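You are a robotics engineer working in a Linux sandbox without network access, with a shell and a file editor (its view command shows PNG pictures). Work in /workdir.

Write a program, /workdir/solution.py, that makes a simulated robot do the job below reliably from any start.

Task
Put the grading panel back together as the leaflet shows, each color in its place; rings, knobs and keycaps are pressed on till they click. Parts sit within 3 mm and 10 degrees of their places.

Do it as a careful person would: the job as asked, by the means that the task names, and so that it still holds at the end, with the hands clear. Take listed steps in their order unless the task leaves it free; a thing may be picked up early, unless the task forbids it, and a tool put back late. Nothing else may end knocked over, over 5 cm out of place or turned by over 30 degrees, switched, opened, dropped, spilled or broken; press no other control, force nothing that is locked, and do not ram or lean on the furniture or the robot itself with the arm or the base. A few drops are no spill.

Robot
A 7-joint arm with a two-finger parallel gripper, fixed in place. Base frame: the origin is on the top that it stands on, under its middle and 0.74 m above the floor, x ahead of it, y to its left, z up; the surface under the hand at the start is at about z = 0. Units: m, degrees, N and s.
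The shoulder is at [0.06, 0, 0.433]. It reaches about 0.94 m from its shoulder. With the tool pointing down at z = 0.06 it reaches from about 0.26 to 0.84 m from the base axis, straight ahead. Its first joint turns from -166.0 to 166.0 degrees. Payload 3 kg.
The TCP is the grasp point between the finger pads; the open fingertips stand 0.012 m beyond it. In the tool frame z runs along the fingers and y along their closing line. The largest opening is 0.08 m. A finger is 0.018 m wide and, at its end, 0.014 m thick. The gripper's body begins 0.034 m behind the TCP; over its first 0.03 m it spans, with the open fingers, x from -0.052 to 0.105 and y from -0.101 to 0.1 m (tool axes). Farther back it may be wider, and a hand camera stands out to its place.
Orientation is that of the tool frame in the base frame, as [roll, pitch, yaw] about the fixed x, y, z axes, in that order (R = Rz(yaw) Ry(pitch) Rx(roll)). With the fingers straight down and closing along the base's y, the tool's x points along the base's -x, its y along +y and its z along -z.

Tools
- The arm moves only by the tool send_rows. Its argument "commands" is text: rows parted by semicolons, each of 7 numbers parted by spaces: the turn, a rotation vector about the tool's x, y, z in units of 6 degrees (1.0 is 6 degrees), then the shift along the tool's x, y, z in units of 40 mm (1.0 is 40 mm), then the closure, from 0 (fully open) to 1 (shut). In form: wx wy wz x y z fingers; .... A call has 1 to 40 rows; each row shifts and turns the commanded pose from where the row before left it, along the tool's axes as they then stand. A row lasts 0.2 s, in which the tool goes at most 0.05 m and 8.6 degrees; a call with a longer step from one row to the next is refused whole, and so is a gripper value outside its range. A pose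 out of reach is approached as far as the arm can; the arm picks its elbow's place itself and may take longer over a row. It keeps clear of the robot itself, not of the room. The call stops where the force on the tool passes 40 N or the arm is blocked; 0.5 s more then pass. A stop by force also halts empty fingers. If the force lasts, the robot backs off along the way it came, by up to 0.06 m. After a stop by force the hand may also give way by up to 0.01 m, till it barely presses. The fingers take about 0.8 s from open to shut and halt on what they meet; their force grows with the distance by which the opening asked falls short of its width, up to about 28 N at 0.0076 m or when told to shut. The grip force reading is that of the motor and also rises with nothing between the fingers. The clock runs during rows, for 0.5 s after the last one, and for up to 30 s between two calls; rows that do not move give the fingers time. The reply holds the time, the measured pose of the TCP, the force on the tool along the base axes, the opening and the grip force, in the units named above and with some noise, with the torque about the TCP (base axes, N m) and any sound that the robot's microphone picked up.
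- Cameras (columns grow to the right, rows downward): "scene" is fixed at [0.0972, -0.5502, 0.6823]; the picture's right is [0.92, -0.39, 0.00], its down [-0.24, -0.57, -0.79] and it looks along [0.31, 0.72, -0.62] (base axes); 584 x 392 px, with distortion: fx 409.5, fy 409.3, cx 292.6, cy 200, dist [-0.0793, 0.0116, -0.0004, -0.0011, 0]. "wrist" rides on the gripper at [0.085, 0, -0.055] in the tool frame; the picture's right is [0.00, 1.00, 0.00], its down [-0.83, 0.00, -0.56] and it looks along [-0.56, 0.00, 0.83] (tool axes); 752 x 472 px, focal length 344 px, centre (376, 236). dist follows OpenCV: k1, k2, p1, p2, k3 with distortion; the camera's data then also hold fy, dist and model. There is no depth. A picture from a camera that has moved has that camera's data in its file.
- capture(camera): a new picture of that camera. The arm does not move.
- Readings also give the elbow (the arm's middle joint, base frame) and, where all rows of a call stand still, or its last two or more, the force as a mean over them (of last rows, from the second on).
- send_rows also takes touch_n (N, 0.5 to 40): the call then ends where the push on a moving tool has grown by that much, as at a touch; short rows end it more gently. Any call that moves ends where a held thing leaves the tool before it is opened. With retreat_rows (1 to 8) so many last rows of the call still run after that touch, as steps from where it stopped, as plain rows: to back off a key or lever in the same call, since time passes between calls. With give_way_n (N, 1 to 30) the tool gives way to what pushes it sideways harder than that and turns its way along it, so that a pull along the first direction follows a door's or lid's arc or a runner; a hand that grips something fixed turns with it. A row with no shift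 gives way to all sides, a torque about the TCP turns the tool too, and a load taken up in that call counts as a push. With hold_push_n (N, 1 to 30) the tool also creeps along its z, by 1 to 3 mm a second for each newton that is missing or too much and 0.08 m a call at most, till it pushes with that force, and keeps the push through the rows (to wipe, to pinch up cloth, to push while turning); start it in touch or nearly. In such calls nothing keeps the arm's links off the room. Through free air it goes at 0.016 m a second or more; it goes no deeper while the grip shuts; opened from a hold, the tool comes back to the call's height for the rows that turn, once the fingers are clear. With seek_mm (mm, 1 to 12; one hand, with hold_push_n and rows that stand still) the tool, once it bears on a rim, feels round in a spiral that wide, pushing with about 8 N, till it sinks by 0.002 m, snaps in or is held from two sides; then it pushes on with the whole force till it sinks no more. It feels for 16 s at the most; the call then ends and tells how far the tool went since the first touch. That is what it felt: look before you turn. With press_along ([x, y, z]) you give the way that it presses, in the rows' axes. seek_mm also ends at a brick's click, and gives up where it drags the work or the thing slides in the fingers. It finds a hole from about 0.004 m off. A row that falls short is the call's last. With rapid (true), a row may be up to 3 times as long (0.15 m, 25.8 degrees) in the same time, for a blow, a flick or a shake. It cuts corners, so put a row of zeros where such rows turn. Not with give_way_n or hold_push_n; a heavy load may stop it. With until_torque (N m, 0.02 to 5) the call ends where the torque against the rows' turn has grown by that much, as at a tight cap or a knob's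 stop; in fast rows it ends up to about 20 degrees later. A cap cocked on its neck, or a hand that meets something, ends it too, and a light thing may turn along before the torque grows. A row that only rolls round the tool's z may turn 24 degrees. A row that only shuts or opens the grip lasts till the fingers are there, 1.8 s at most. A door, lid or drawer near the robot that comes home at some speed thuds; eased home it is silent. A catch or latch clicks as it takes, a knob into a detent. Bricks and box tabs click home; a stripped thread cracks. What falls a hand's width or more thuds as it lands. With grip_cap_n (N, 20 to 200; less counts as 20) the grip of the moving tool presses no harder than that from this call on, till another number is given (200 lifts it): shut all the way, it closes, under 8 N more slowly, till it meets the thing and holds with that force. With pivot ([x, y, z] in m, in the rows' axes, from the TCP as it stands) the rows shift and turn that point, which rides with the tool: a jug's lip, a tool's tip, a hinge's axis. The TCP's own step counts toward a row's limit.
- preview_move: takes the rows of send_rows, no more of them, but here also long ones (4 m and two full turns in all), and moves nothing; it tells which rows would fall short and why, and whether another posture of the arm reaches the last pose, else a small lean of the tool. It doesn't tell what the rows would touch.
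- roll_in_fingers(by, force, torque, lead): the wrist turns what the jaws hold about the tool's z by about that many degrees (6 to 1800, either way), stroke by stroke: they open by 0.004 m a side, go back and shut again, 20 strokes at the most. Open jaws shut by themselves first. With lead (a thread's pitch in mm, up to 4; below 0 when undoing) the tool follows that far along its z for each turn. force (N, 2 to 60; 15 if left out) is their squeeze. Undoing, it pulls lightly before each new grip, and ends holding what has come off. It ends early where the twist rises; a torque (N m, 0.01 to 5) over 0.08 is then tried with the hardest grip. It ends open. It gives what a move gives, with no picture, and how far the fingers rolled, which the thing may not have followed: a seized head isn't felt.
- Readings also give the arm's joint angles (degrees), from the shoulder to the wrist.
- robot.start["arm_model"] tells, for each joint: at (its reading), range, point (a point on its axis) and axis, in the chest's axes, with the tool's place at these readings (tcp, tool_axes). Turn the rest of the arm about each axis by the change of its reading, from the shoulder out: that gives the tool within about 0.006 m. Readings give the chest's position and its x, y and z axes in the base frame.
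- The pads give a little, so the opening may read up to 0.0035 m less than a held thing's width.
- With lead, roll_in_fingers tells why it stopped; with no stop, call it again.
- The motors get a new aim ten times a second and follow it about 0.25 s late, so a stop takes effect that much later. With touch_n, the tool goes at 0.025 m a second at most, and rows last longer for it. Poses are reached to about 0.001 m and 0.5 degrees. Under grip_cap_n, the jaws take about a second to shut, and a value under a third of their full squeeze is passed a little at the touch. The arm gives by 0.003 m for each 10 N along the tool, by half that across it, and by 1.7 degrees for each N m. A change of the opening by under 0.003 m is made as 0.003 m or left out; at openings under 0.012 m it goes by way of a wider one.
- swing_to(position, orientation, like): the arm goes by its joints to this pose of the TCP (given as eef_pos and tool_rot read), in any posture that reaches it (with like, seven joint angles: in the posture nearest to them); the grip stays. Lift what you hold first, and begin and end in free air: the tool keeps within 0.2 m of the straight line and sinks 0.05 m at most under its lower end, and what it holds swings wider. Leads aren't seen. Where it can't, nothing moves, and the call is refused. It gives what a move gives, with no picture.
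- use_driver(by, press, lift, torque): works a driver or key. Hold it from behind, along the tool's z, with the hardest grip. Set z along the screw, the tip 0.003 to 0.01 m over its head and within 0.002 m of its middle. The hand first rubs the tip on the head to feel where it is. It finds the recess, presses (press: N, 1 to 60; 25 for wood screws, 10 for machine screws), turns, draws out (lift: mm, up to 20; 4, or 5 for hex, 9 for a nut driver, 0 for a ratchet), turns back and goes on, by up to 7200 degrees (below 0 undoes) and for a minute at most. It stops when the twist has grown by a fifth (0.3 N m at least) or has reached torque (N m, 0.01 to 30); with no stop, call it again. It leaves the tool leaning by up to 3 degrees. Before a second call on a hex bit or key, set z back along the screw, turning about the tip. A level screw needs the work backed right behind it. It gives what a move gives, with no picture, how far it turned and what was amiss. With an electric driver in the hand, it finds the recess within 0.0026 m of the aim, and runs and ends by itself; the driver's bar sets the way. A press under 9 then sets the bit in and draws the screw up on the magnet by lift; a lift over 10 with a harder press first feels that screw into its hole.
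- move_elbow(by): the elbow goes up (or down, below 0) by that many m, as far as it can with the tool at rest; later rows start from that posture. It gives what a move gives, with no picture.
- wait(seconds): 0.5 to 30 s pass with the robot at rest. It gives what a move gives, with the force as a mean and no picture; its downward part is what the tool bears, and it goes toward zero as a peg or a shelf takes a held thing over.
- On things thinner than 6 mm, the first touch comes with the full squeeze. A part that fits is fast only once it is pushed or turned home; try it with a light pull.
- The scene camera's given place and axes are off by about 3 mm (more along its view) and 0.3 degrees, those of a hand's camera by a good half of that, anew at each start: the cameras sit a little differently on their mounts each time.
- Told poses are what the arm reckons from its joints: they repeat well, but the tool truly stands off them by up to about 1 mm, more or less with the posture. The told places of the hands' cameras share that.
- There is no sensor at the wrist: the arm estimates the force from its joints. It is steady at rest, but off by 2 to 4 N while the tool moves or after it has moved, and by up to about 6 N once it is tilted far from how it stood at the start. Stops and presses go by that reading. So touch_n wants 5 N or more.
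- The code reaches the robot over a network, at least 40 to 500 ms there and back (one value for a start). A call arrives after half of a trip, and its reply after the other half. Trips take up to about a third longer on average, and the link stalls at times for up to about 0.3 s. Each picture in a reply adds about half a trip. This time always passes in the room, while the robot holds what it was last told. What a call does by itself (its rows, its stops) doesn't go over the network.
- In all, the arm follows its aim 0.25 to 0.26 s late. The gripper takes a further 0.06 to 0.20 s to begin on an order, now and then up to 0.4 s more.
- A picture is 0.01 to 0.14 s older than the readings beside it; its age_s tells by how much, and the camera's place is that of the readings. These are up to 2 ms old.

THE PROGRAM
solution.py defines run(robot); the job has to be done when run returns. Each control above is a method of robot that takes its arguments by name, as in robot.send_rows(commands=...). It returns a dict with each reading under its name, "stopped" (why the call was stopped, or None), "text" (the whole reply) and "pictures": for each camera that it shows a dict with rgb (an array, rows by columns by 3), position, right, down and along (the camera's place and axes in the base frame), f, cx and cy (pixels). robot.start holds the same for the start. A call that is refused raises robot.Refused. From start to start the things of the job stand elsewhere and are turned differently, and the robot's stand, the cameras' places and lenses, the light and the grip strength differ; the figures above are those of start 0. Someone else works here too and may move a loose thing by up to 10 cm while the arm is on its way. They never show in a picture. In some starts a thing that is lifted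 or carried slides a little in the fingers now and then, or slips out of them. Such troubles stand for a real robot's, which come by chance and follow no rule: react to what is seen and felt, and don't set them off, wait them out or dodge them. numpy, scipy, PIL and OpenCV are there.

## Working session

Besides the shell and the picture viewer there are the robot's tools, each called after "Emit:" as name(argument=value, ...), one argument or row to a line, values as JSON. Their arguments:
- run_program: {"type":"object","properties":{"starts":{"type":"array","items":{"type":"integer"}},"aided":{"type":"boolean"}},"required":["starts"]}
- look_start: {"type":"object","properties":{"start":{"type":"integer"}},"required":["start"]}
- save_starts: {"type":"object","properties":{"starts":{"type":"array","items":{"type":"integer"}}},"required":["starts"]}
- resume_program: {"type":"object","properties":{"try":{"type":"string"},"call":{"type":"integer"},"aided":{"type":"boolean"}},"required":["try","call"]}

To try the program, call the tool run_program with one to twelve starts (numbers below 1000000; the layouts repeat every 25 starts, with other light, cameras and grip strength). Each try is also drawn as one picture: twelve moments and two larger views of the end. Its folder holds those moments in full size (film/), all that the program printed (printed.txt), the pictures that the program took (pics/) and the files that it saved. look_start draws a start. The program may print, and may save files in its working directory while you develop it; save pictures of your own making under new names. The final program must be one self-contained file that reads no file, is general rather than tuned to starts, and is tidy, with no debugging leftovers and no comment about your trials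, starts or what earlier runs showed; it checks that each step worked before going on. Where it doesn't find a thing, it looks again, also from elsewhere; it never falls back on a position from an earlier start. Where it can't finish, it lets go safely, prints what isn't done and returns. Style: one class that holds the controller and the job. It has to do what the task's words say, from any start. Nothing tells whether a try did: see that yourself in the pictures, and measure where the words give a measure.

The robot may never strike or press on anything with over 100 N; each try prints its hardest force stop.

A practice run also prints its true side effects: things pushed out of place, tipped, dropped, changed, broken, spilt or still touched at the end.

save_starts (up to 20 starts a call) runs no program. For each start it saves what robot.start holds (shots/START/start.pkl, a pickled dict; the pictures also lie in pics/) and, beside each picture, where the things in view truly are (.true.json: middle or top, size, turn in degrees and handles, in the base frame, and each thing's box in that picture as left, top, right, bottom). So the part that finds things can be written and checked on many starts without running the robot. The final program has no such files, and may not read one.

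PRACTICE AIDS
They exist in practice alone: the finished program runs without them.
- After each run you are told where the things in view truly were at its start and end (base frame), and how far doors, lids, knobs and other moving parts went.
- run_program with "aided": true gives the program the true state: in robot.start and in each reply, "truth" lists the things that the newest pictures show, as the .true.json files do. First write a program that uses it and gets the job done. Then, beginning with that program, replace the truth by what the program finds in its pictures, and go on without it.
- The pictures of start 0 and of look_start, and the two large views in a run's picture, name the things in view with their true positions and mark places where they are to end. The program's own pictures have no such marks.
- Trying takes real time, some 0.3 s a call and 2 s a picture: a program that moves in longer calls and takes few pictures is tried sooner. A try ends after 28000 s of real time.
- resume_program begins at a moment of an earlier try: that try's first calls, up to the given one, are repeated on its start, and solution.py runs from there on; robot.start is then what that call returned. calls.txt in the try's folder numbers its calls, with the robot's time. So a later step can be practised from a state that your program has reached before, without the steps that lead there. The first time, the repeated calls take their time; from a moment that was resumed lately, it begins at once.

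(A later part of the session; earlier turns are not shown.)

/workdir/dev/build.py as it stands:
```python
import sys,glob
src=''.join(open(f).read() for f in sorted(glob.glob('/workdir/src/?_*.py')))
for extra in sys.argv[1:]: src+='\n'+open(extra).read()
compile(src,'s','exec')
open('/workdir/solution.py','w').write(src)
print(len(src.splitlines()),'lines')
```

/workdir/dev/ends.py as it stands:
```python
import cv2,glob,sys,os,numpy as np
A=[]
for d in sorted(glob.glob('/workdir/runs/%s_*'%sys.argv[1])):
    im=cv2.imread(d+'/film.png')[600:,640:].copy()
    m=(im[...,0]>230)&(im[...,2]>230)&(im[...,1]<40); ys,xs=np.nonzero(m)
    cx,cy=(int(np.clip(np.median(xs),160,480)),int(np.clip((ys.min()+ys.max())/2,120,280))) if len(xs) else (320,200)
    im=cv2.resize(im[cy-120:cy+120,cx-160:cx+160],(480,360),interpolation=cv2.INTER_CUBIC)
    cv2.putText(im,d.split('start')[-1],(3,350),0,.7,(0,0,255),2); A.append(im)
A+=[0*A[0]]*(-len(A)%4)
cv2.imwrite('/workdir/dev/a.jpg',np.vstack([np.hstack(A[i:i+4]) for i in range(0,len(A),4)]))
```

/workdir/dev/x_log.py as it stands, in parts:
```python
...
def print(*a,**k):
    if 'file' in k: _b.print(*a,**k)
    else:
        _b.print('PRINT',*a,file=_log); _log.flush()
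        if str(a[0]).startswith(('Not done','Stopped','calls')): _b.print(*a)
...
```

Emit:
run_program(
  starts=[845,801,803,805,807,809,811,813,815,817,819,821],
)

```text
start 845: the program ran to its end; ended at 821 s after 494 calls; force stops 3, the hardest at 40 N; side effects: none; picture: runs/044_start845/film.png
truly, at the start (base frame, m): grading panel middle [0.218, 0.321, 0.019], turned -165.0 degrees; black trackball middle [0.308, 0.536, 0.022], turned 90.0 degrees; grey trackball middle [0.393, 0.535, 0.022], turned 90.0 degrees; white trackball middle [0.223, 0.536, 0.022], turned 90.0 degrees; trackball ring middle [0.019, 0.614, 0.007], turned -51.0 degrees; trackball ring middle [0.309, 0.636, 0.011], turned 90.0 degrees; trackball ring middle [0.394, 0.635, 0.011], turned 90.0 degrees; red knob middle [0.288, 0.123, 0.014], turned 90.0 degrees; green knob middle [0.289, -0.017, 0.014], turned 90.0 degrees; blue knob middle [0.338, 0.054, 0.014], turned 90.0 degrees; white knob middle [0.188, 0.053, 0.014], turned 90.0 degrees; white knob middle [0.238, 0.053, 0.014], turned 90.0 degrees; white knob middle [0.388, 0.124, 0.014], turned 90.0 degrees; yellow keycap middle [0.189, -0.017, 0.012], turned -99.0 degrees; yellow keycap middle [0.338, 0.124, 0.012], turned -90.0 degrees; teal keycap middle [0.238, 0.123, 0.012], turned -81.0 degrees
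truly, at the end (base frame, m): grading panel middle [0.215, 0.331, 0.019], turned -165.0 degrees; black trackball middle [0.291, 0.4, 0.029], turned 89.0 degrees; grey trackball middle [0.203, 0.375, 0.029], turned 104.0 degrees; white trackball middle [0.114, 0.351, 0.029], turned 89.0 degrees; trackball ring middle [0.114, 0.351, 0.033], turned -65.0 degrees; trackball ring middle [0.203, 0.375, 0.033], turned 120.0 degrees; trackball ring middle [0.291, 0.4, 0.033], turned 105.0 degrees; red knob middle [0.344, 0.296, 0.038], turned 109.0 degrees; green knob middle [0.299, 0.284, 0.038], turned 135.0 degrees; blue knob middle [0.255, 0.272, 0.038], turned 135.0 degrees; white knob middle [0.211, 0.259, 0.038], turned 15.0 degrees; white knob middle [0.166, 0.247, 0.038], turned 105.0 degrees; white knob middle [0.122, 0.235, 0.038], turned 165.0 degrees; yellow keycap middle [0.332, 0.341, 0.037], turned -165.0 degrees; yellow keycap middle [0.3, 0.333, 0.037], turned -165.0 degrees; teal keycap middle [0.268, 0.324, 0.037], turned -165.0 degrees
teal keycap: the part is not between the fingers

start 801: the program ran to its end; ended at 689 s after 412 calls; force stops 1, the hardest at 40 N; side effects: none; picture: runs/044_start801/film.png
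truly, at the start (base frame, m): grading panel middle [0.284, 0.163, 0.019], turned -90.0 degrees; black trackball middle [0.295, 0.39, 0.022], turned 90.0 degrees; grey trackball middle [0.38, 0.39, 0.022], turned 90.0 degrees; white trackball middle [0.21, 0.39, 0.022], turned 90.0 degrees; trackball ring middle [0.002, 0.416, 0.007], turned -95.0 degrees; trackball ring middle [0.295, 0.49, 0.011], turned 90.0 degrees; trackball ring middle [0.38, 0.49, 0.011], turned 90.0 degrees; red knob middle [0.285, -0.08, 0.014], turned 91.0 degrees; green knob middle [0.288, -0.22, 0.014], turned 91.0 degrees; blue knob middle [0.337, -0.149, 0.014], turned 91.0 degrees; white knob middle [0.187, -0.152, 0.014], turned 91.0 degrees; white knob middle [0.237, -0.151, 0.014], turned 91.0 degrees; white knob middle [0.385, -0.078, 0.014], turned 91.0 degrees; yellow keycap middle [0.188, -0.222, 0.012], turned -98.0 degrees; yellow keycap middle [0.335, -0.079, 0.012], turned -89.0 degrees; teal keycap middle [0.235, -0.081, 0.012], turned -80.0 degrees
truly, at the end (base frame, m): grading panel middle [0.284, 0.163, 0.019], turned -90.0 degrees; black trackball middle [0.238, 0.255, 0.029], turned 91.0 degrees; grey trackball middle [0.238, 0.163, 0.029], turned 83.0 degrees; white trackball middle [0.237, 0.071, 0.029], turned 30.0 degrees; trackball ring middle [0.237, 0.071, 0.033], turned 179.0 degrees; trackball ring middle [0.238, 0.163, 0.033], turned 90.0 degrees; trackball ring middle [0.238, 0.255, 0.033], turned 119.0 degrees; red knob middle [0.352, 0.278, 0.038], turned 152.0 degrees; green knob middle [0.352, 0.232, 0.038], turned -179.0 degrees; blue knob middle [0.352, 0.186, 0.038], turned 150.0 degrees; white knob middle [0.352, 0.14, 0.038], turned -118.0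 degrees; white knob middle [0.351, 0.094, 0.038], turned -178.0 degrees; white knob middle [0.351, 0.048, 0.038], turned 124.0 degrees; yellow keycap middle [0.305, 0.278, 0.037], turned 0.0 degrees; yellow keycap middle [0.305, 0.245, 0.037], turned 0.0 degrees; teal keycap middle [0.305, 0.212, 0.037], turned 0.0 degrees

start 803: the program ran to its end; ended at 676 s after 414 calls; force stops 0; side effects: none; picture: runs/044_start803/film.png
truly, at the start (base frame, m): grading panel middle [0.42, -0.052, 0.019], turned 47.0 degrees; black trackball middle [0.555, 0.138, 0.022], turned 45.0 degrees; grey trackball middle [0.615, 0.078, 0.022], turned 45.0 degrees; white trackball middle [0.495, 0.198, 0.022], turned 45.0 degrees; trackball ring middle [0.602, 0.293, 0.011], turned -124.0 degrees; trackball ring middle [0.626, 0.208, 0.011], turned 45.0 degrees; trackball ring middle [0.686, 0.148, 0.011], turned 45.0 degrees; red knob middle [0.24, -0.182, 0.014], turned 47.0 degrees; green knob middle [0.145, -0.285, 0.014], turned 47.0 degrees; blue knob middle [0.229, -0.267, 0.014], turned 47.0 degrees; white knob middle [0.119, -0.166, 0.014], turned 47.0 degrees; white knob middle [0.155, -0.2, 0.014], turned 47.0 degrees; white knob middle [0.313, -0.25, 0.014], turned 47.0 degrees; yellow keycap middle [0.276, -0.216, 0.012], turned -133.0 degrees; teal keycap middle [0.203, -0.148, 0.012], turned -124.0 degrees; teal keycap middle [0.266, -0.301, 0.012], turned -142.0 degrees
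truly, at the end (base frame, m): grading panel middle [0.418, -0.052, 0.019], turned 47.0 degrees; black trackball middle [0.389, -0.15, 0.029], turned 0.0 degrees; grey trackball middle [0.452, -0.083, 0.029], turned 15.0 degrees; white trackball middle [0.515, -0.016, 0.029], turned 15.0 degrees; trackball ring middle [0.452, -0.083, 0.033], turned -177.0 degrees; trackball ring middle [0.389, -0.15, 0.033], turned 29.0 degrees; trackball ring middle [0.515, -0.016, 0.033], turned 45.0 degrees; red knob middle [0.29, -0.089, 0.038], turned 78.0 degrees; green knob middle [0.322, -0.055, 0.038], turned 119.0 degrees; blue knob middle [0.353, -0.022, 0.038], turned 108.0 degrees; white knob middle [0.448, 0.079, 0.038], turned 135.0 degrees; white knob middle [0.416, 0.045, 0.038], turned 78.0 degrees; white knob middle [0.385, 0.012, 0.038], turned 48.0 degrees; yellow keycap middle [0.347, -0.097, 0.037], turned -44.0 degrees; yellow keycap middle [0.324, -0.121, 0.037], turned 46.0 degrees; teal keycap middle [0.392, -0.049, 0.037], turned 136.0 degrees
silver ring: the part slipped out of the fingers

start 805: the program ran to its end; ended at 682 s after 407 calls; force stops 0; side effects: none; picture: runs/044_start805/film.png
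truly, at the start (base frame, m): grading panel middle [0.242, 0.397, 0.019], turned -92.0 degrees; black trackball middle [0.285, 0.638, 0.022], turned 89.0 degrees; grey trackball middle [0.37, 0.637, 0.022], turned 89.0 degrees; white trackball middle [0.2, 0.64, 0.022], turned 89.0 degrees; trackball ring middle [0.2, 0.763, 0.011], turned 74.0 degrees; trackball ring middle [0.287, 0.738, 0.011], turned 89.0 degrees; trackball ring middle [0.372, 0.737, 0.011], turned 89.0 degrees; red knob middle [0.295, 0.175, 0.014], turned 90.0 degrees; green knob middle [0.295, 0.035, 0.014], turned 90.0 degrees; blue knob middle [0.345, 0.105, 0.014], turned 90.0 degrees; white knob middle [0.195, 0.105, 0.014], turned 90.0 degrees; white knob middle [0.245, 0.105, 0.014], turned 90.0 degrees; white knob middle [0.395, 0.175, 0.014], turned 90.0 degrees; yellow keycap middle [0.195, 0.035, 0.012], turned -99.0 degrees; yellow keycap middle [0.345, 0.175, 0.012], turned -90.0 degrees; teal keycap middle [0.245, 0.175, 0.012], turned -81.0 degrees
truly, at the end (base frame, m): grading panel middle [0.241, 0.397, 0.019], turned -92.0 degrees; black trackball middle [0.197, 0.49, 0.029], turned 118.0 degrees; grey trackball middle [0.195, 0.399, 0.029], turned 102.0 degrees; white trackball middle [0.192, 0.306, 0.029], turned 103.0 degrees; trackball ring middle [0.195, 0.399, 0.033], turned -76.0 degrees; trackball ring middle [0.192, 0.307, 0.033], turned 179.0 degrees; trackball ring middle [0.197, 0.491, 0.033], turned -61.0 degrees; red knob middle [0.312, 0.51, 0.038], turned 122.0 degrees; green knob middle [0.311, 0.464, 0.038], turned 135.0 degrees; blue knob middle [0.309, 0.418, 0.038], turned 134.0 degrees; white knob middle [0.308, 0.372, 0.038], turned 135.0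 degrees; white knob middle [0.307, 0.326, 0.038], turned 121.0 degrees; white knob middle [0.305, 0.28, 0.038], turned 106.0 degrees; yellow keycap middle [0.265, 0.512, 0.037], turned -92.0 degrees; yellow keycap middle [0.264, 0.479, 0.037], turned -2.0 degrees; teal keycap middle [0.263, 0.446, 0.037], turned 178.0 degrees

start 807: the program ran to its end; ended at 704 s after 402 calls; force stops 1, the hardest at 40 N; side effects: none; picture: runs/044_start807/film.png
truly, at the start (base frame, m): grading panel middle [0.509, 0.072, 0.019], turned -42.0 degrees; black trackball middle [0.688, 0.277, 0.022], turned 50.0 degrees; grey trackball middle [0.753, 0.222, 0.022], turned 50.0 degrees; white trackball middle [0.624, 0.332, 0.022], turned 50.0 degrees; trackball ring middle [0.654, 0.5, 0.007], turned 101.0 degrees; trackball ring middle [0.753, 0.353, 0.011], turned 50.0 degrees; trackball ring middle [0.818, 0.298, 0.011], turned 50.0 degrees; red knob middle [0.373, -0.045, 0.014], turned 48.0 degrees; white knob middle [0.252, -0.031, 0.014], turned 48.0 degrees; white knob middle [0.29, -0.064, 0.014], turned 48.0 degrees; white knob middle [0.448, -0.112, 0.014], turned 48.0 degrees; yellow keycap middle [0.206, -0.083, 0.012], turned -141.0 degrees; yellow keycap middle [0.411, -0.078, 0.012], turned -132.0 degrees; teal keycap middle [0.336, -0.012, 0.012], turned -123.0 degrees; teal keycap middle [0.401, -0.164, 0.012], turned -141.0 degrees; orange keycap middle [0.243, -0.116, 0.012], turned -132.0 degrees
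truly, at the end (base frame, m): grading panel middle [0.509, 0.072, 0.019], turned -41.0 degrees; black trackball middle [0.41, 0.099, 0.029], turned 37.0 degrees; grey trackball middle [0.479, 0.038, 0.029], turned 30.0 degrees; white trackball middle [0.547, -0.023, 0.029], turned 19.0 degrees; trackball ring middle [0.409, 0.098, 0.033], turned -30.0 degrees; trackball ring middle [0.478, 0.038, 0.033], turned -103.0 degrees; trackball ring middle [0.547, -0.023, 0.033], turned -133.0 degrees; red knob middle [0.467, 0.199, 0.038], turned 93.0 degrees; green knob middle [0.502, 0.169, 0.038], turned 78.0 degrees; blue knob middle [0.536, 0.138, 0.038], turned 79.0 degrees; white knob middle [0.64, 0.047, 0.038], turned 63.0 degrees; white knob middle [0.605, 0.078, 0.038], turned 64.0 degrees; white knob middle [0.571, 0.108, 0.038], turned 63.0 degrees; yellow keycap middle [0.46, 0.142, 0.037], turned 49.0 degrees; yellow keycap middle [0.436, 0.164, 0.037], turned -131.0 degrees; teal keycap middle [0.51, 0.099, 0.037], turned -131.0 degrees

start 809: the program ran to its end; ended at 860 s after 579 calls; force stops 0; side effects: none; picture: runs/044_start809/film.png
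truly, at the start (base frame, m): grading panel middle [0.22, 0.344, 0.019], turned 153.0 degrees; black trackball middle [0.295, 0.59, 0.022], turned 90.0 degrees; grey trackball middle [0.38, 0.59, 0.022], turned 90.0 degrees; white trackball middle [0.21, 0.59, 0.022], turned 90.0 degrees; trackball ring middle [0.06, 0.632, 0.007], turned 162.0 degrees; trackball ring middle [0.295, 0.69, 0.011], turned 90.0 degrees; trackball ring middle [0.38, 0.69, 0.011], turned 90.0 degrees; red knob middle [0.287, 0.116, 0.014], turned 89.0 degrees; green knob middle [0.284, -0.024, 0.014], turned 89.0 degrees; blue knob middle [0.336, 0.045, 0.014], turned 89.0 degrees; white knob middle [0.186, 0.048, 0.014], turned 89.0 degrees; white knob middle [0.236, 0.047, 0.014], turned 89.0 degrees; white knob middle [0.387, 0.114, 0.014], turned 89.0 degrees; yellow keycap middle [0.184, -0.022, 0.012], turned -100.0 degrees; yellow keycap middle [0.337, 0.115, 0.012], turned -91.0 degrees; teal keycap middle [0.237, 0.117, 0.012], turned -82.0 degrees
truly, at the end (base frame, m): grading panel middle [0.218, 0.343, 0.019], turned 153.0 degrees; black trackball middle [0.321, 0.342, 0.029], turned 75.0 degrees; grey trackball middle [0.239, 0.384, 0.029], turned 89.0 degrees; white trackball middle [0.157, 0.426, 0.029], turned 89.0 degrees; trackball ring middle [0.321, 0.342, 0.033], turned 119.0 degrees; trackball ring middle [0.239, 0.384, 0.033], turned 105.0 degrees; trackball ring middle [0.157, 0.425, 0.033], turned 119.0 degrees; red knob middle [0.29, 0.23, 0.038], turned 74.0 degrees; green knob middle [0.249, 0.251, 0.038], turned 103.0 degrees; blue knob middle [0.208, 0.272, 0.038], turned 148.0 degrees; white knob middle [0.085, 0.334, 0.038], turned 119.0 degrees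; white knob middle [0.126, 0.313, 0.038], turned 179.0 degrees; white knob middle [0.167, 0.293, 0.038], turned 178.0 degrees; yellow keycap middle [0.311, 0.272, 0.037], turned 153.0 degrees; yellow keycap middle [0.282, 0.287, 0.037], turned -116.0 degrees; teal keycap middle [0.253, 0.301, 0.037], turned 63.0 degrees
silver ring: the part is not between the fingers

start 811: the program ran to its end; ended at 728 s after 420 calls; force stops 0; side effects: none; picture: runs/044_start811/film.png
truly, at the start (base frame, m): grading panel middle [0.265, 0.353, 0.019], turned 178.0 degrees; black trackball middle [0.26, 0.579, 0.022], turned 84.0 degrees; grey trackball middle [0.345, 0.57, 0.022], turned 84.0 degrees; white trackball middle [0.176, 0.587, 0.022], turned 84.0 degrees; trackball ring middle [0.101, 0.716, 0.007], turned -129.0 degrees; trackball ring middle [0.27, 0.678, 0.011], turned 84.0 degrees; trackball ring middle [0.355, 0.67, 0.011], turned 84.0 degrees; red knob middle [0.287, 0.115, 0.014], turned 90.0 degrees; green knob middle [0.288, -0.025, 0.014], turned 90.0 degrees; blue knob middle [0.337, 0.046, 0.014], turned 90.0 degrees; white knob middle [0.187, 0.045, 0.014], turned 90.0 degrees; white knob middle [0.237, 0.045, 0.014], turned 90.0 degrees; white knob middle [0.387, 0.116, 0.014], turned 90.0 degrees; yellow keycap middle [0.188, -0.025, 0.012], turned -99.0 degrees; yellow keycap middle [0.337, 0.116, 0.012], turned -90.0 degrees; teal keycap middle [0.237, 0.115, 0.012], turned -81.0 degrees
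truly, at the end (base frame, m): grading panel middle [0.264, 0.352, 0.019], turned 177.0 degrees; black trackball middle [0.359, 0.393, 0.029], turned 69.0 degrees; grey trackball middle [0.267, 0.399, 0.029], turned 83.0 degrees; white trackball middle [0.175, 0.403, 0.029], turned 84.0 degrees; trackball ring middle [0.267, 0.398, 0.033], turned 131.0 degrees; trackball ring middle [0.175, 0.403, 0.033], turned 144.0 degrees; trackball ring middle [0.359, 0.393, 0.033], turned 104.0 degrees; red knob middle [0.375, 0.278, 0.038], turned 106.0 degrees; green knob middle [0.33, 0.281, 0.038], turned 135.0 degrees; blue knob middle [0.284, 0.283, 0.038], turned 121.0 degrees; white knob middle [0.238, 0.285, 0.038], turned 31.0 degrees; white knob middle [0.192, 0.288, 0.038], turned 120.0 degrees; white knob middle [0.146, 0.29, 0.038], turned 180.0 degrees; yellow keycap middle [0.378, 0.325, 0.037], turned 177.0 degrees; yellow keycap middle [0.346, 0.327, 0.037], turned -93.0 degrees; teal keycap middle [0.313, 0.329, 0.037], turned 88.0 degrees

start 813: the program ran to its end; ended at 633 s after 402 calls; force stops 0; side effects: none; picture: runs/044_start813/film.png
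truly, at the start (base frame, m): grading panel middle [0.378, -0.321, 0.019], turned 76.0 degrees; black trackball middle [0.593, -0.298, 0.022], turned -3.0 degrees; grey trackball middle [0.589, -0.383, 0.022], turned -3.0 degrees; white trackball middle [0.597, -0.213, 0.022], turned -3.0 degrees; trackball ring middle [0.719, -0.015, 0.007], turned 75.0 degrees; trackball ring middle [0.693, -0.303, 0.011], turned -3.0 degrees; trackball ring middle [0.689, -0.388, 0.011], turned -3.0 degrees; red knob middle [0.175, -0.295, 0.014], turned 0.0 degrees; green knob middle [0.035, -0.295, 0.014], turned 0.0 degrees; blue knob middle [0.105, -0.345, 0.014], turned 0.0 degrees; white knob middle [0.105, -0.195, 0.014], turned 0.0 degrees; white knob middle [0.105, -0.245, 0.014], turned 0.0 degrees; white knob middle [0.175, -0.395, 0.014], turned 0.0 degrees; yellow keycap middle [0.035, -0.195, 0.012], turned 171.0 degrees; yellow keycap middle [0.175, -0.345, 0.012], turned 180.0 degrees; teal keycap middle [0.175, -0.245, 0.012], turned -171.0 degrees
truly, at the end (base frame, m): grading panel middle [0.377, -0.321, 0.019], turned 77.0 degrees; black trackball middle [0.401, -0.422, 0.029], turned -19.0 degrees; grey trackball middle [0.423, -0.331, 0.029], turned -17.0 degrees; white trackball middle [0.444, -0.243, 0.029], turned -21.0 degrees; trackball ring middle [0.443, -0.242, 0.033], turned 45.0 degrees; trackball ring middle [0.422, -0.332, 0.033], turned -1.0 degrees; trackball ring middle [0.401, -0.421, 0.033], turned 0.0 degrees; red knob middle [0.285, -0.417, 0.038], turned 76.0 degrees; green knob middle [0.295, -0.372, 0.038], turned 30.0 degrees; blue knob middle [0.306, -0.328, 0.038], turned 30.0 degrees; white knob middle [0.317, -0.283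, 0.038], turned -15.0 degrees; white knob middle [0.327, -0.238, 0.038], turned 15.0 degrees; white knob middle [0.338, -0.193, 0.038], turned 45.0 degrees; yellow keycap middle [0.33, -0.429, 0.037], turned 167.0 degrees; yellow keycap middle [0.338, -0.396, 0.037], turned 167.0 degrees; teal keycap middle [0.346, -0.364, 0.037], turned 167.0 degrees
red knob: the part is not between the fingers

start 815: the program ran to its end; ended at 715 s after 431 calls; force stops 0; side effects: none; picture: runs/044_start815/film.png
truly, at the start (base frame, m): grading panel middle [0.262, 0.347, 0.019], turned 160.0 degrees; black trackball middle [0.263, 0.562, 0.022], turned 90.0 degrees; grey trackball middle [0.348, 0.563, 0.022], turned 90.0 degrees; white trackball middle [0.178, 0.562, 0.022], turned 90.0 degrees; trackball ring middle [0.177, 0.662, 0.011], turned 90.0 degrees; trackball ring middle [0.262, 0.662, 0.011], turned 90.0 degrees; trackball ring middle [0.347, 0.663, 0.011], turned 90.0 degrees; red knob middle [0.295, 0.125, 0.014], turned 90.0 degrees; green knob middle [0.295, -0.015, 0.014], turned 90.0 degrees; blue knob middle [0.345, 0.055, 0.014], turned 90.0 degrees; white knob middle [0.195, 0.055, 0.014], turned 90.0 degrees; white knob middle [0.245, 0.055, 0.014], turned 90.0 degrees; white knob middle [0.395, 0.125, 0.014], turned 90.0 degrees; yellow keycap middle [0.345, 0.125, 0.012], turned -90.0 degrees; teal keycap middle [0.245, 0.125, 0.012], turned -81.0 degrees; teal keycap middle [0.395, 0.055, 0.012], turned -99.0 degrees
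truly, at the end (base frame, m): grading panel middle [0.261, 0.347, 0.019], turned 160.0 degrees; black trackball middle [0.364, 0.359, 0.029], turned 58.0 degrees; grey trackball middle [0.277, 0.39, 0.029], turned 92.0 degrees; white trackball middle [0.191, 0.421, 0.029], turned 105.0 degrees; trackball ring middle [0.19, 0.421, 0.033], turned 120.0 degrees; trackball ring middle [0.277, 0.39, 0.033], turned 90.0 degrees; trackball ring middle [0.363, 0.359, 0.033], turned 90.0 degrees; red knob middle [0.346, 0.244, 0.038], turned 91.0 degrees; green knob middle [0.303, 0.259, 0.038], turned 120.0 degrees; blue knob middle [0.26, 0.275, 0.038], turned 134.0 degrees; white knob middle [0.217, 0.29, 0.038], turned 44.0 degrees; white knob middle [0.13, 0.322, 0.038], turned 179.0 degrees; white knob middle [0.173, 0.306, 0.038], turned 180.0 degrees; yellow keycap middle [0.363, 0.288, 0.037], turned -20.0 degrees; yellow keycap middle [0.332, 0.299, 0.037], turned -109.0 degrees; teal keycap middle [0.27, 0.321, 0.037], turned 70.0 degrees
teal keycap: the part is no longer where it was seen

start 817: the program ran to its end; ended at 711 s after 424 calls; force stops 0; side effects: none; picture: runs/044_start817/film.png
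truly, at the start (base frame, m): grading panel middle [0.254, 0.41, 0.019], turned 24.0 degrees; black trackball middle [0.302, 0.636, 0.022], turned 88.0 degrees; grey trackball middle [0.387, 0.633, 0.022], turned 88.0 degrees; white trackball middle [0.217, 0.639, 0.022], turned 88.0 degrees; trackball ring middle [0.081, 0.693, 0.007], turned 0.0 degrees; trackball ring middle [0.306, 0.736, 0.011], turned 88.0 degrees; trackball ring middle [0.391, 0.733, 0.011], turned 88.0 degrees; red knob middle [0.278, 0.186, 0.014], turned 91.0 degrees; green knob middle [0.28, 0.046, 0.014], turned 91.0 degrees; blue knob middle [0.329, 0.117, 0.014], turned 91.0 degrees; white knob middle [0.179, 0.115, 0.014], turned 91.0 degrees; white knob middle [0.229, 0.116, 0.014], turned 91.0 degrees; white knob middle [0.378, 0.188, 0.014], turned 91.0 degrees; yellow keycap middle [0.18, 0.045, 0.012], turned -98.0 degrees; yellow keycap middle [0.328, 0.187, 0.012], turned -89.0 degrees; teal keycap middle [0.228, 0.186, 0.012], turned -80.0 degrees
truly, at the end (base frame, m): grading panel middle [0.254, 0.41, 0.019], turned 24.0 degrees; black trackball middle [0.189, 0.33, 0.029], turned 86.0 degrees; grey trackball middle [0.273, 0.368, 0.029], turned 90.0 degrees; white trackball middle [0.357, 0.406, 0.029], turned 74.0 degrees; trackball ring middle [0.188, 0.33, 0.033], turned -17.0 degrees; trackball ring middle [0.272, 0.368, 0.033], turned -45.0 degrees; trackball ring middle [0.356, 0.405, 0.033], turned -64.0 degrees; red knob middle [0.121, 0.425, 0.038], turned 121.0 degrees; green knob middle [0.163, 0.444, 0.038], turned 152.0 degrees; blue knob middle [0.205, 0.463, 0.038], turned 136.0 degrees; white knob middle [0.331, 0.519, 0.038], turned 151.0 degrees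; white knob middle [0.289, 0.5, 0.038], turned 121.0 degrees; white knob middle [0.247, 0.481, 0.038], turned 136.0 degrees; yellow keycap middle [0.17, 0.395, 0.037], turned 24.0 degrees; yellow keycap middle [0.14, 0.382, 0.037], turned -66.0 degrees; teal keycap middle [0.23, 0.422, 0.037], turned 114.0 degrees
silver ring: the part slipped out of the fingers

start 819: the program ran to its end; ended at 718 s after 451 calls; force stops 0; side effects: none; picture: runs/044_start819/film.png
truly, at the start (base frame, m): grading panel middle [0.24, 0.315, 0.019], turned 7.0 degrees; black trackball middle [0.292, 0.558, 0.022], turned 78.0 degrees; grey trackball middle [0.375, 0.54, 0.022], turned 78.0 degrees; white trackball middle [0.209, 0.575, 0.022], turned 78.0 degrees; trackball ring middle [0.216, 0.711, 0.011], turned 122.0 degrees; trackball ring middle [0.313, 0.656, 0.011], turned 78.0 degrees; trackball ring middle [0.396, 0.638, 0.011], turned 78.0 degrees; red knob middle [0.293, 0.122, 0.014], turned 87.0 degrees; green knob middle [0.287, -0.017, 0.014], turned 87.0 degrees; blue knob middle [0.34, 0.05, 0.014], turned 87.0 degrees; white knob middle [0.19, 0.057, 0.014], turned 87.0 degrees; white knob middle [0.24, 0.055, 0.014], turned 87.0 degrees; white knob middle [0.393, 0.118, 0.014], turned 87.0 degrees; yellow keycap middle [0.187, -0.013, 0.012], turned -102.0 degrees; yellow keycap middle [0.343, 0.12, 0.012], turned -93.0 degrees; teal keycap middle [0.243, 0.125, 0.012], turned -84.0 degrees
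truly, at the end (base frame, m): grading panel middle [0.239, 0.314, 0.019], turned 7.0 degrees; black trackball middle [0.152, 0.258, 0.029], turned 107.0 degrees; grey trackball middle [0.244, 0.269, 0.029], turned 78.0 degrees; white trackball middle [0.335, 0.279, 0.029], turned 44.0 degrees; trackball ring middle [0.336, 0.28, 0.033], turned 0.0 degrees; trackball ring middle [0.153, 0.258, 0.033], turned 121.0 degrees; trackball ring middle [0.244, 0.269, 0.033], turned 76.0 degrees; red knob middle [0.116, 0.368, 0.038], turned 135.0 degrees; green knob middle [0.162, 0.374, 0.038], turned 147.0 degrees; blue knob middle [0.208, 0.379, 0.038], turned 132.0 degrees; white knob middle [0.345, 0.396, 0.038], turned 72.0 degrees; white knob middle [0.299, 0.39, 0.038], turned 133.0 degrees; white knob middle [0.253, 0.385, 0.038], turned 117.0 degrees; yellow keycap middle [0.154, 0.325, 0.037], turned 7.0 degrees; yellow keycap middle [0.122, 0.322, 0.037], turned 7.0 degrees; teal keycap middle [0.22, 0.333, 0.037], turned -83.0 degrees
silver ring: the fingers did not close on the part as they should
blue knob: the part is no longer where it was seen

start 821: the program ran to its end; ended at 709 s after 391 calls; force stops 0; side effects: none; picture: runs/044_start821/film.png
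truly, at the start (base frame, m): grading panel middle [0.311, 0.406, 0.019], turned -10.0 degrees; black trackball middle [0.286, 0.648, 0.022], turned 78.0 degrees; grey trackball middle [0.369, 0.63, 0.022], turned 78.0 degrees; white trackball middle [0.203, 0.666, 0.022], turned 78.0 degrees; trackball ring middle [0.224, 0.764, 0.011], turned 78.0 degrees; trackball ring middle [0.307, 0.746, 0.011], turned 78.0 degrees; trackball ring middle [0.39, 0.727, 0.011], turned 78.0 degrees; red knob middle [0.295, 0.225, 0.014], turned 90.0 degrees; green knob middle [0.295, 0.085, 0.014], turned 90.0 degrees; blue knob middle [0.345, 0.155, 0.014], turned 90.0 degrees; white knob middle [0.195, 0.155, 0.014], turned 90.0 degrees; white knob middle [0.245, 0.155, 0.014], turned 90.0 degrees; white knob middle [0.395, 0.225, 0.014], turned 90.0 degrees; yellow keycap middle [0.195, 0.085, 0.012], turned -99.0 degrees; yellow keycap middle [0.345, 0.225, 0.012], turned -90.0 degrees; teal keycap middle [0.245, 0.225, 0.012], turned -81.0 degrees
truly, at the end (base frame, m): grading panel middle [0.31, 0.407, 0.019], turned -10.0 degrees; black trackball middle [0.212, 0.377, 0.029], turned 77.0 degrees; grey trackball middle [0.302, 0.361, 0.029], turned 70.0 degrees; white trackball middle [0.393, 0.345, 0.029], turned 43.0 degrees; trackball ring middle [0.212, 0.377, 0.033], turned -59.0 degrees; trackball ring middle [0.302, 0.361, 0.033], turned -73.0 degrees; trackball ring middle [0.393, 0.345, 0.033], turned -119.0 degrees; red knob middle [0.209, 0.494, 0.038], turned 120.0 degrees; green knob middle [0.254, 0.486, 0.038], turned 121.0 degrees; blue knob middle [0.3, 0.477, 0.038], turned 91.0 degrees; white knob middle [0.435, 0.453, 0.038], turned 106.0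 degrees; white knob middle [0.39, 0.461, 0.038], turned 90.0 degrees; white knob middle [0.345, 0.469, 0.038], turned 91.0 degrees; yellow keycap middle [0.233, 0.442, 0.037], turned 80.0 degrees; yellow keycap middle [0.2, 0.447, 0.037], turned -100.0 degrees; teal keycap middle [0.298, 0.43, 0.037], turned 80.0 degrees
white knob: the part is no longer where it was seen
```

```bash
cd /workdir; python3 dev/ends.py 044
```

```text
(no output)
```

View /workdir/dev/a.jpg

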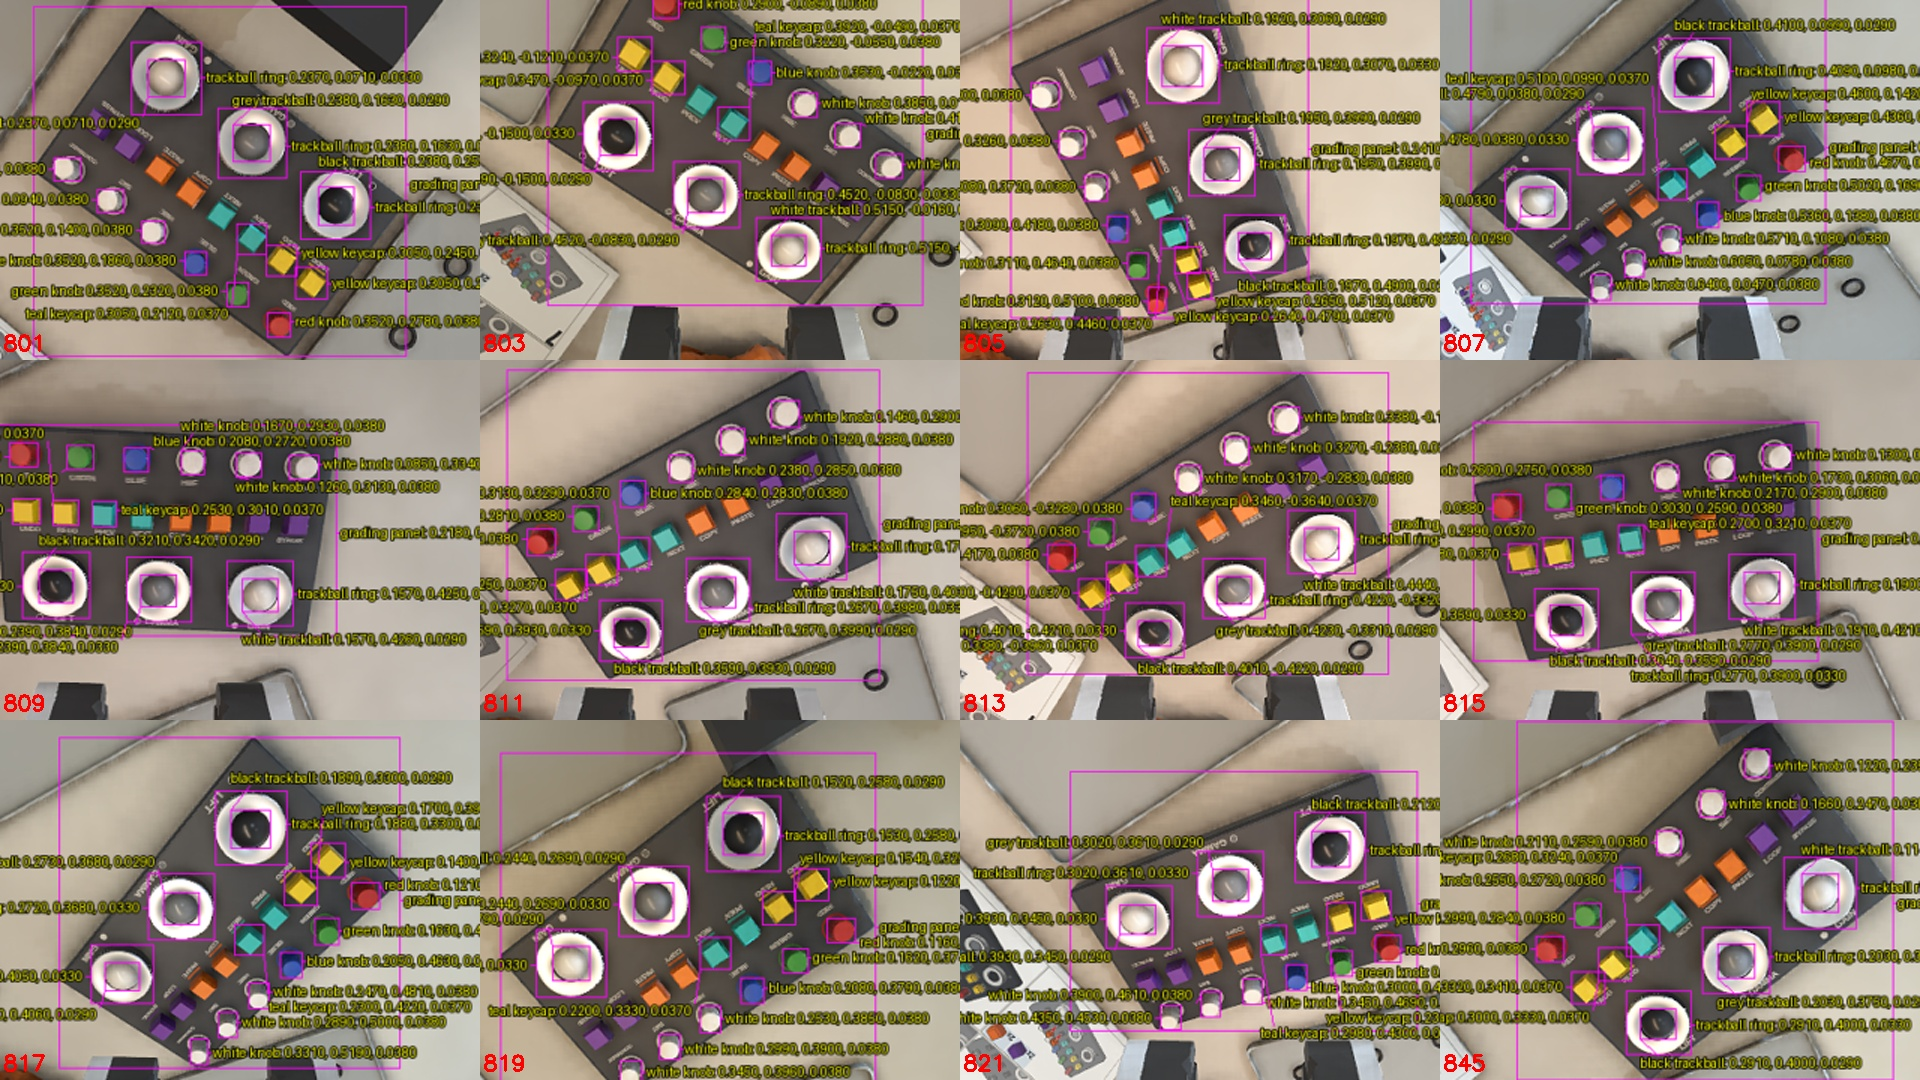

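```bash
cd /workdir; ls runs/044_start803/film; python3 - <<'E'
import cv2,glob,numpy as np
A=[]
for s in (803,815,813,811):
    P=sorted(glob.glob('runs/044_start%d/pics/*_wrist.png'%s),key=lambda f:int(f.split('/')[-1].split('_')[0]))
    F=sorted(glob.glob('runs/044_start%d/film/*'%s))
    a=cv2.imread(P[-1]); b=cv2.imread([f for f in F if 'wrist' not in f][-1]); print(F[-2:],b.shape)
    A.append(np.hstack([cv2.resize(a,(600,377)),cv2.resize(b,(562,377))]))
cv2.imwrite('dev/b.jpg',np.vstack(A))
E
python3 dev/build.py dev/x_log.py
```

```text
00_0s.png
01_33s.png
02_72s.png
03_97s.png
04_123s.png
05_157s.png
06_223s.png
07_279s.png
08_348s.png
09_432s.png
10_607s.png
11_676s.png
['runs/044_start803/film/10_607s.png', 'runs/044_start803/film/11_676s.png'] (400, 640, 3)
['runs/044_start815/film/10_679s.png', 'runs/044_start815/film/11_715s.png'] (400, 640, 3)
['runs/044_start813/film/10_510s.png', 'runs/044_start813/film/11_633s.png'] (400, 640, 3)
['runs/044_start811/film/10_684s.png', 'runs/044_start811/film/11_728s.png'] (400, 640, 3)
1525 lines
```

View /workdir/dev/b.jpg

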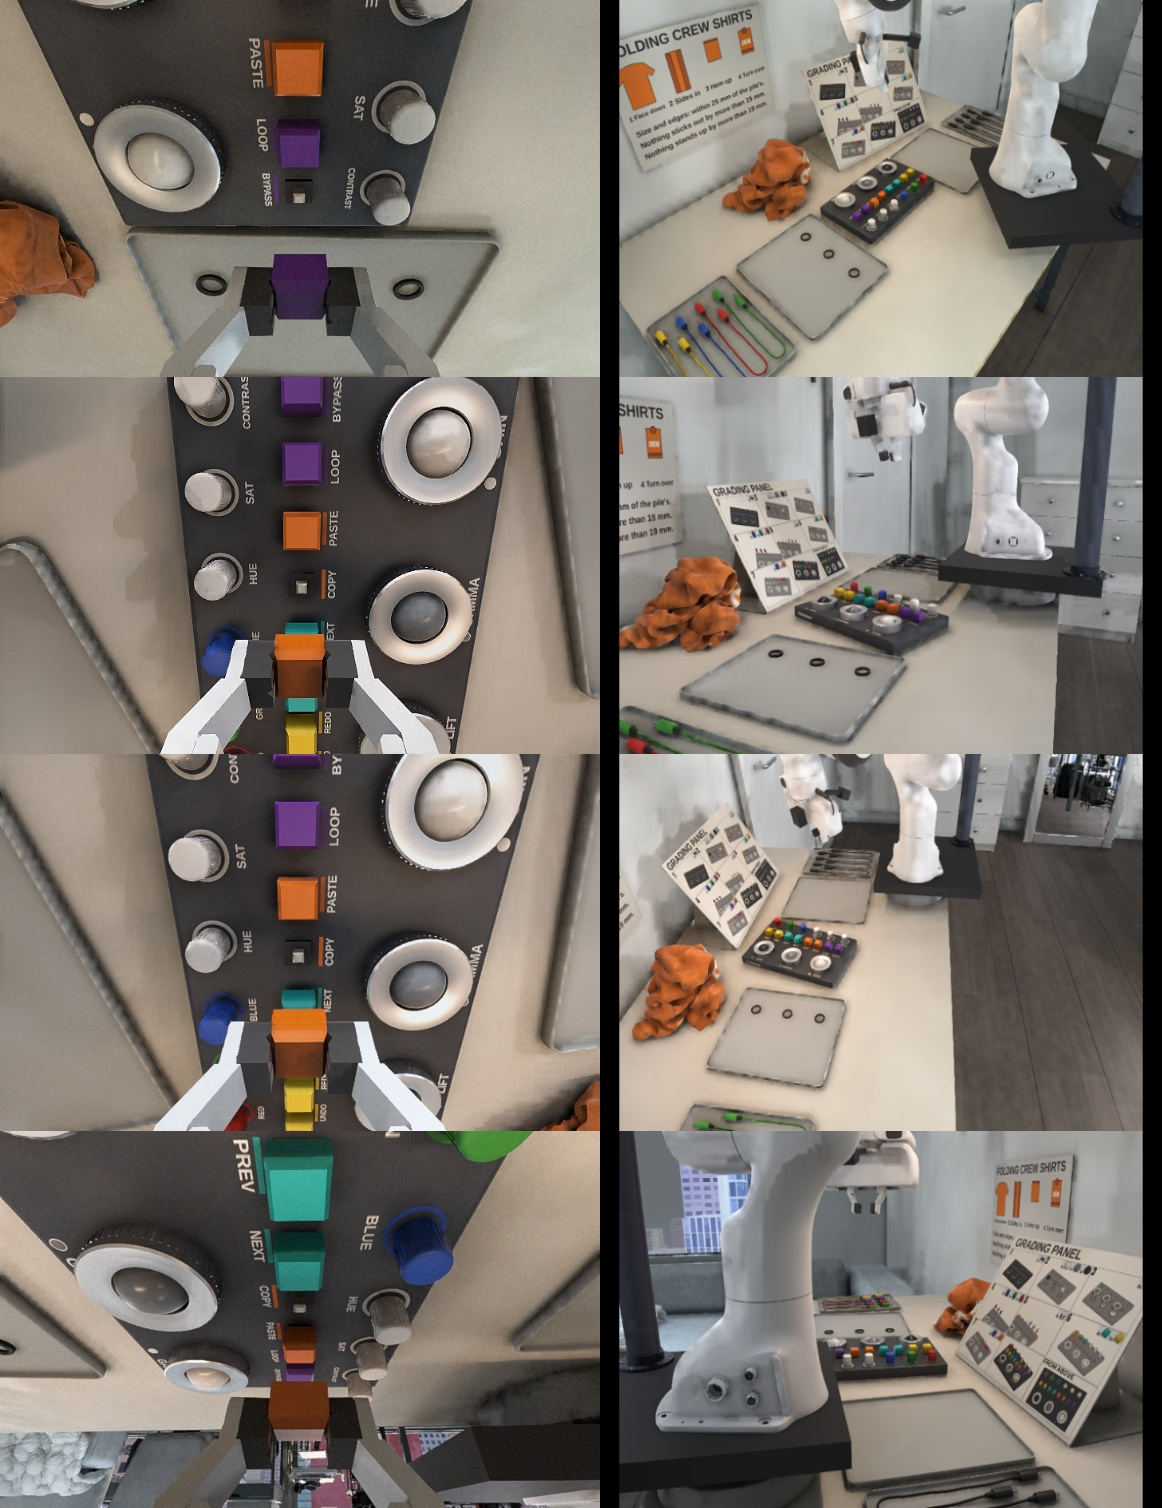

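Emit:
run_program(
  starts=[845,801,807],
  aided=true,
)

```text
start 845: the program ran to its end; ended at 776 s after 467 calls; force stops 1, the hardest at 40 N; side effects: none; picture: runs/045_start845/film.png
truly, at the start (base frame, m): grading panel middle [0.218, 0.321, 0.019], turned -165.0 degrees; black trackball middle [0.308, 0.536, 0.022], turned 90.0 degrees; grey trackball middle [0.393, 0.535, 0.022], turned 90.0 degrees; white trackball middle [0.223, 0.536, 0.022], turned 90.0 degrees; trackball ring middle [0.019, 0.614, 0.007], turned -51.0 degrees; trackball ring middle [0.309, 0.636, 0.011], turned 90.0 degrees; trackball ring middle [0.394, 0.635, 0.011], turned 90.0 degrees; red knob middle [0.288, 0.123, 0.014], turned 90.0 degrees; green knob middle [0.289, -0.017, 0.014], turned 90.0 degrees; blue knob middle [0.338, 0.054, 0.014], turned 90.0 degrees; white knob middle [0.188, 0.053, 0.014], turned 90.0 degrees; white knob middle [0.238, 0.053, 0.014], turned 90.0 degrees; white knob middle [0.388, 0.124, 0.014], turned 90.0 degrees; yellow keycap middle [0.189, -0.017, 0.012], turned -99.0 degrees; yellow keycap middle [0.338, 0.124, 0.012], turned -90.0 degrees; teal keycap middle [0.238, 0.123, 0.012], turned -81.0 degrees
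truly, at the end (base frame, m): grading panel middle [0.214, 0.333, 0.019], turned -164.0 degrees; black trackball middle [0.29, 0.402, 0.029], turned 89.0 degrees; grey trackball middle [0.201, 0.377, 0.029], turned 104.0 degrees; white trackball middle [0.113, 0.352, 0.029], turned 90.0 degrees; trackball ring middle [0.113, 0.352, 0.033], turned -65.0 degrees; trackball ring middle [0.201, 0.377, 0.033], turned 120.0 degrees; trackball ring middle [0.29, 0.402, 0.033], turned 89.0 degrees; red knob middle [0.343, 0.298, 0.038], turned 106.0 degrees; green knob middle [0.299, 0.286, 0.038], turned 135.0 degrees; blue knob middle [0.254, 0.274, 0.038], turned 135.0 degrees; white knob middle [0.21, 0.261, 0.038], turned 16.0 degrees; white knob middle [0.166, 0.249, 0.038], turned 105.0 degrees; white knob middle [0.121, 0.237, 0.038], turned 166.0 degrees; yellow keycap middle [0.331, 0.344, 0.037], turned -164.0 degrees; yellow keycap middle [0.299, 0.335, 0.037], turned -75.0 degrees; teal keycap middle [0.267, 0.326, 0.037], turned -75.0 degrees
calls 467 pics 83 real 622 s

start 801: the program ran to its end; ended at 697 s after 425 calls; force stops 0; side effects: none; picture: runs/045_start801/film.png
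truly, at the start (base frame, m): grading panel middle [0.284, 0.163, 0.019], turned -90.0 degrees; black trackball middle [0.295, 0.39, 0.022], turned 90.0 degrees; grey trackball middle [0.38, 0.39, 0.022], turned 90.0 degrees; white trackball middle [0.21, 0.39, 0.022], turned 90.0 degrees; trackball ring middle [0.002, 0.416, 0.007], turned -95.0 degrees; trackball ring middle [0.295, 0.49, 0.011], turned 90.0 degrees; trackball ring middle [0.38, 0.49, 0.011], turned 90.0 degrees; red knob middle [0.285, -0.08, 0.014], turned 91.0 degrees; green knob middle [0.288, -0.22, 0.014], turned 91.0 degrees; blue knob middle [0.337, -0.149, 0.014], turned 91.0 degrees; white knob middle [0.187, -0.152, 0.014], turned 91.0 degrees; white knob middle [0.237, -0.151, 0.014], turned 91.0 degrees; white knob middle [0.385, -0.078, 0.014], turned 91.0 degrees; yellow keycap middle [0.188, -0.222, 0.012], turned -98.0 degrees; yellow keycap middle [0.335, -0.079, 0.012], turned -89.0 degrees; teal keycap middle [0.235, -0.081, 0.012], turned -80.0 degrees
truly, at the end (base frame, m): grading panel middle [0.283, 0.163, 0.019], turned -90.0 degrees; black trackball middle [0.237, 0.255, 0.029], turned 90.0 degrees; grey trackball middle [0.237, 0.163, 0.029], turned 90.0 degrees; white trackball middle [0.238, 0.071, 0.029], turned 28.0 degrees; trackball ring middle [0.237, 0.071, 0.033], turned 179.0 degrees; trackball ring middle [0.237, 0.163, 0.033], turned 90.0 degrees; trackball ring middle [0.236, 0.255, 0.033], turned 91.0 degrees; red knob middle [0.35, 0.279, 0.038], turned 153.0 degrees; green knob middle [0.35, 0.233, 0.038], turned -179.0 degrees; blue knob middle [0.351, 0.187, 0.038], turned 149.0 degrees; white knob middle [0.351, 0.141, 0.038], turned -103.0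 degrees; white knob middle [0.351, 0.095, 0.038], turned -179.0 degrees; white knob middle [0.351, 0.049, 0.038], turned 127.0 degrees; yellow keycap middle [0.303, 0.279, 0.037], turned 0.0 degrees; yellow keycap middle [0.303, 0.246, 0.037], turned 90.0 degrees; teal keycap middle [0.303, 0.213, 0.037], turned 0.0 degrees
calls 425 pics 88 real 599 s

start 807: the program ran to its end; ended at 743 s after 413 calls; force stops 0; side effects: none; picture: runs/045_start807/film.png
truly, at the start (base frame, m): grading panel middle [0.509, 0.072, 0.019], turned -42.0 degrees; black trackball middle [0.688, 0.277, 0.022], turned 50.0 degrees; grey trackball middle [0.753, 0.222, 0.022], turned 50.0 degrees; white trackball middle [0.624, 0.332, 0.022], turned 50.0 degrees; trackball ring middle [0.654, 0.5, 0.007], turned 101.0 degrees; trackball ring middle [0.753, 0.353, 0.011], turned 50.0 degrees; trackball ring middle [0.818, 0.298, 0.011], turned 50.0 degrees; red knob middle [0.373, -0.045, 0.014], turned 48.0 degrees; white knob middle [0.252, -0.031, 0.014], turned 48.0 degrees; white knob middle [0.29, -0.064, 0.014], turned 48.0 degrees; white knob middle [0.448, -0.112, 0.014], turned 48.0 degrees; yellow keycap middle [0.206, -0.083, 0.012], turned -141.0 degrees; yellow keycap middle [0.411, -0.078, 0.012], turned -132.0 degrees; teal keycap middle [0.336, -0.012, 0.012], turned -123.0 degrees; teal keycap middle [0.401, -0.164, 0.012], turned -141.0 degrees; orange keycap middle [0.243, -0.116, 0.012], turned -132.0 degrees
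truly, at the end (base frame, m): grading panel middle [0.509, 0.072, 0.019], turned -42.0 degrees; black trackball middle [0.41, 0.099, 0.029], turned 36.0 degrees; grey trackball middle [0.479, 0.038, 0.029], turned 34.0 degrees; white trackball middle [0.547, -0.023, 0.029], turned 22.0 degrees; trackball ring middle [0.409, 0.099, 0.033], turned -26.0 degrees; trackball ring middle [0.478, 0.038, 0.033], turned -105.0 degrees; trackball ring middle [0.547, -0.023, 0.033], turned -137.0 degrees; red knob middle [0.468, 0.2, 0.038], turned 94.0 degrees; green knob middle [0.502, 0.169, 0.038], turned 79.0 degrees; blue knob middle [0.536, 0.139, 0.038], turned 64.0 degrees; white knob middle [0.64, 0.047, 0.038], turned 63.0 degrees; white knob middle [0.605, 0.078, 0.038], turned 64.0 degrees; white knob middle [0.571, 0.108, 0.038], turned 63.0 degrees; yellow keycap middle [0.461, 0.143, 0.037], turned 49.0 degrees; yellow keycap middle [0.436, 0.165, 0.037], turned -132.0 degrees; teal keycap middle [0.51, 0.099, 0.037], turned -131.0 degrees
calls 413 pics 86 real 634 s
```

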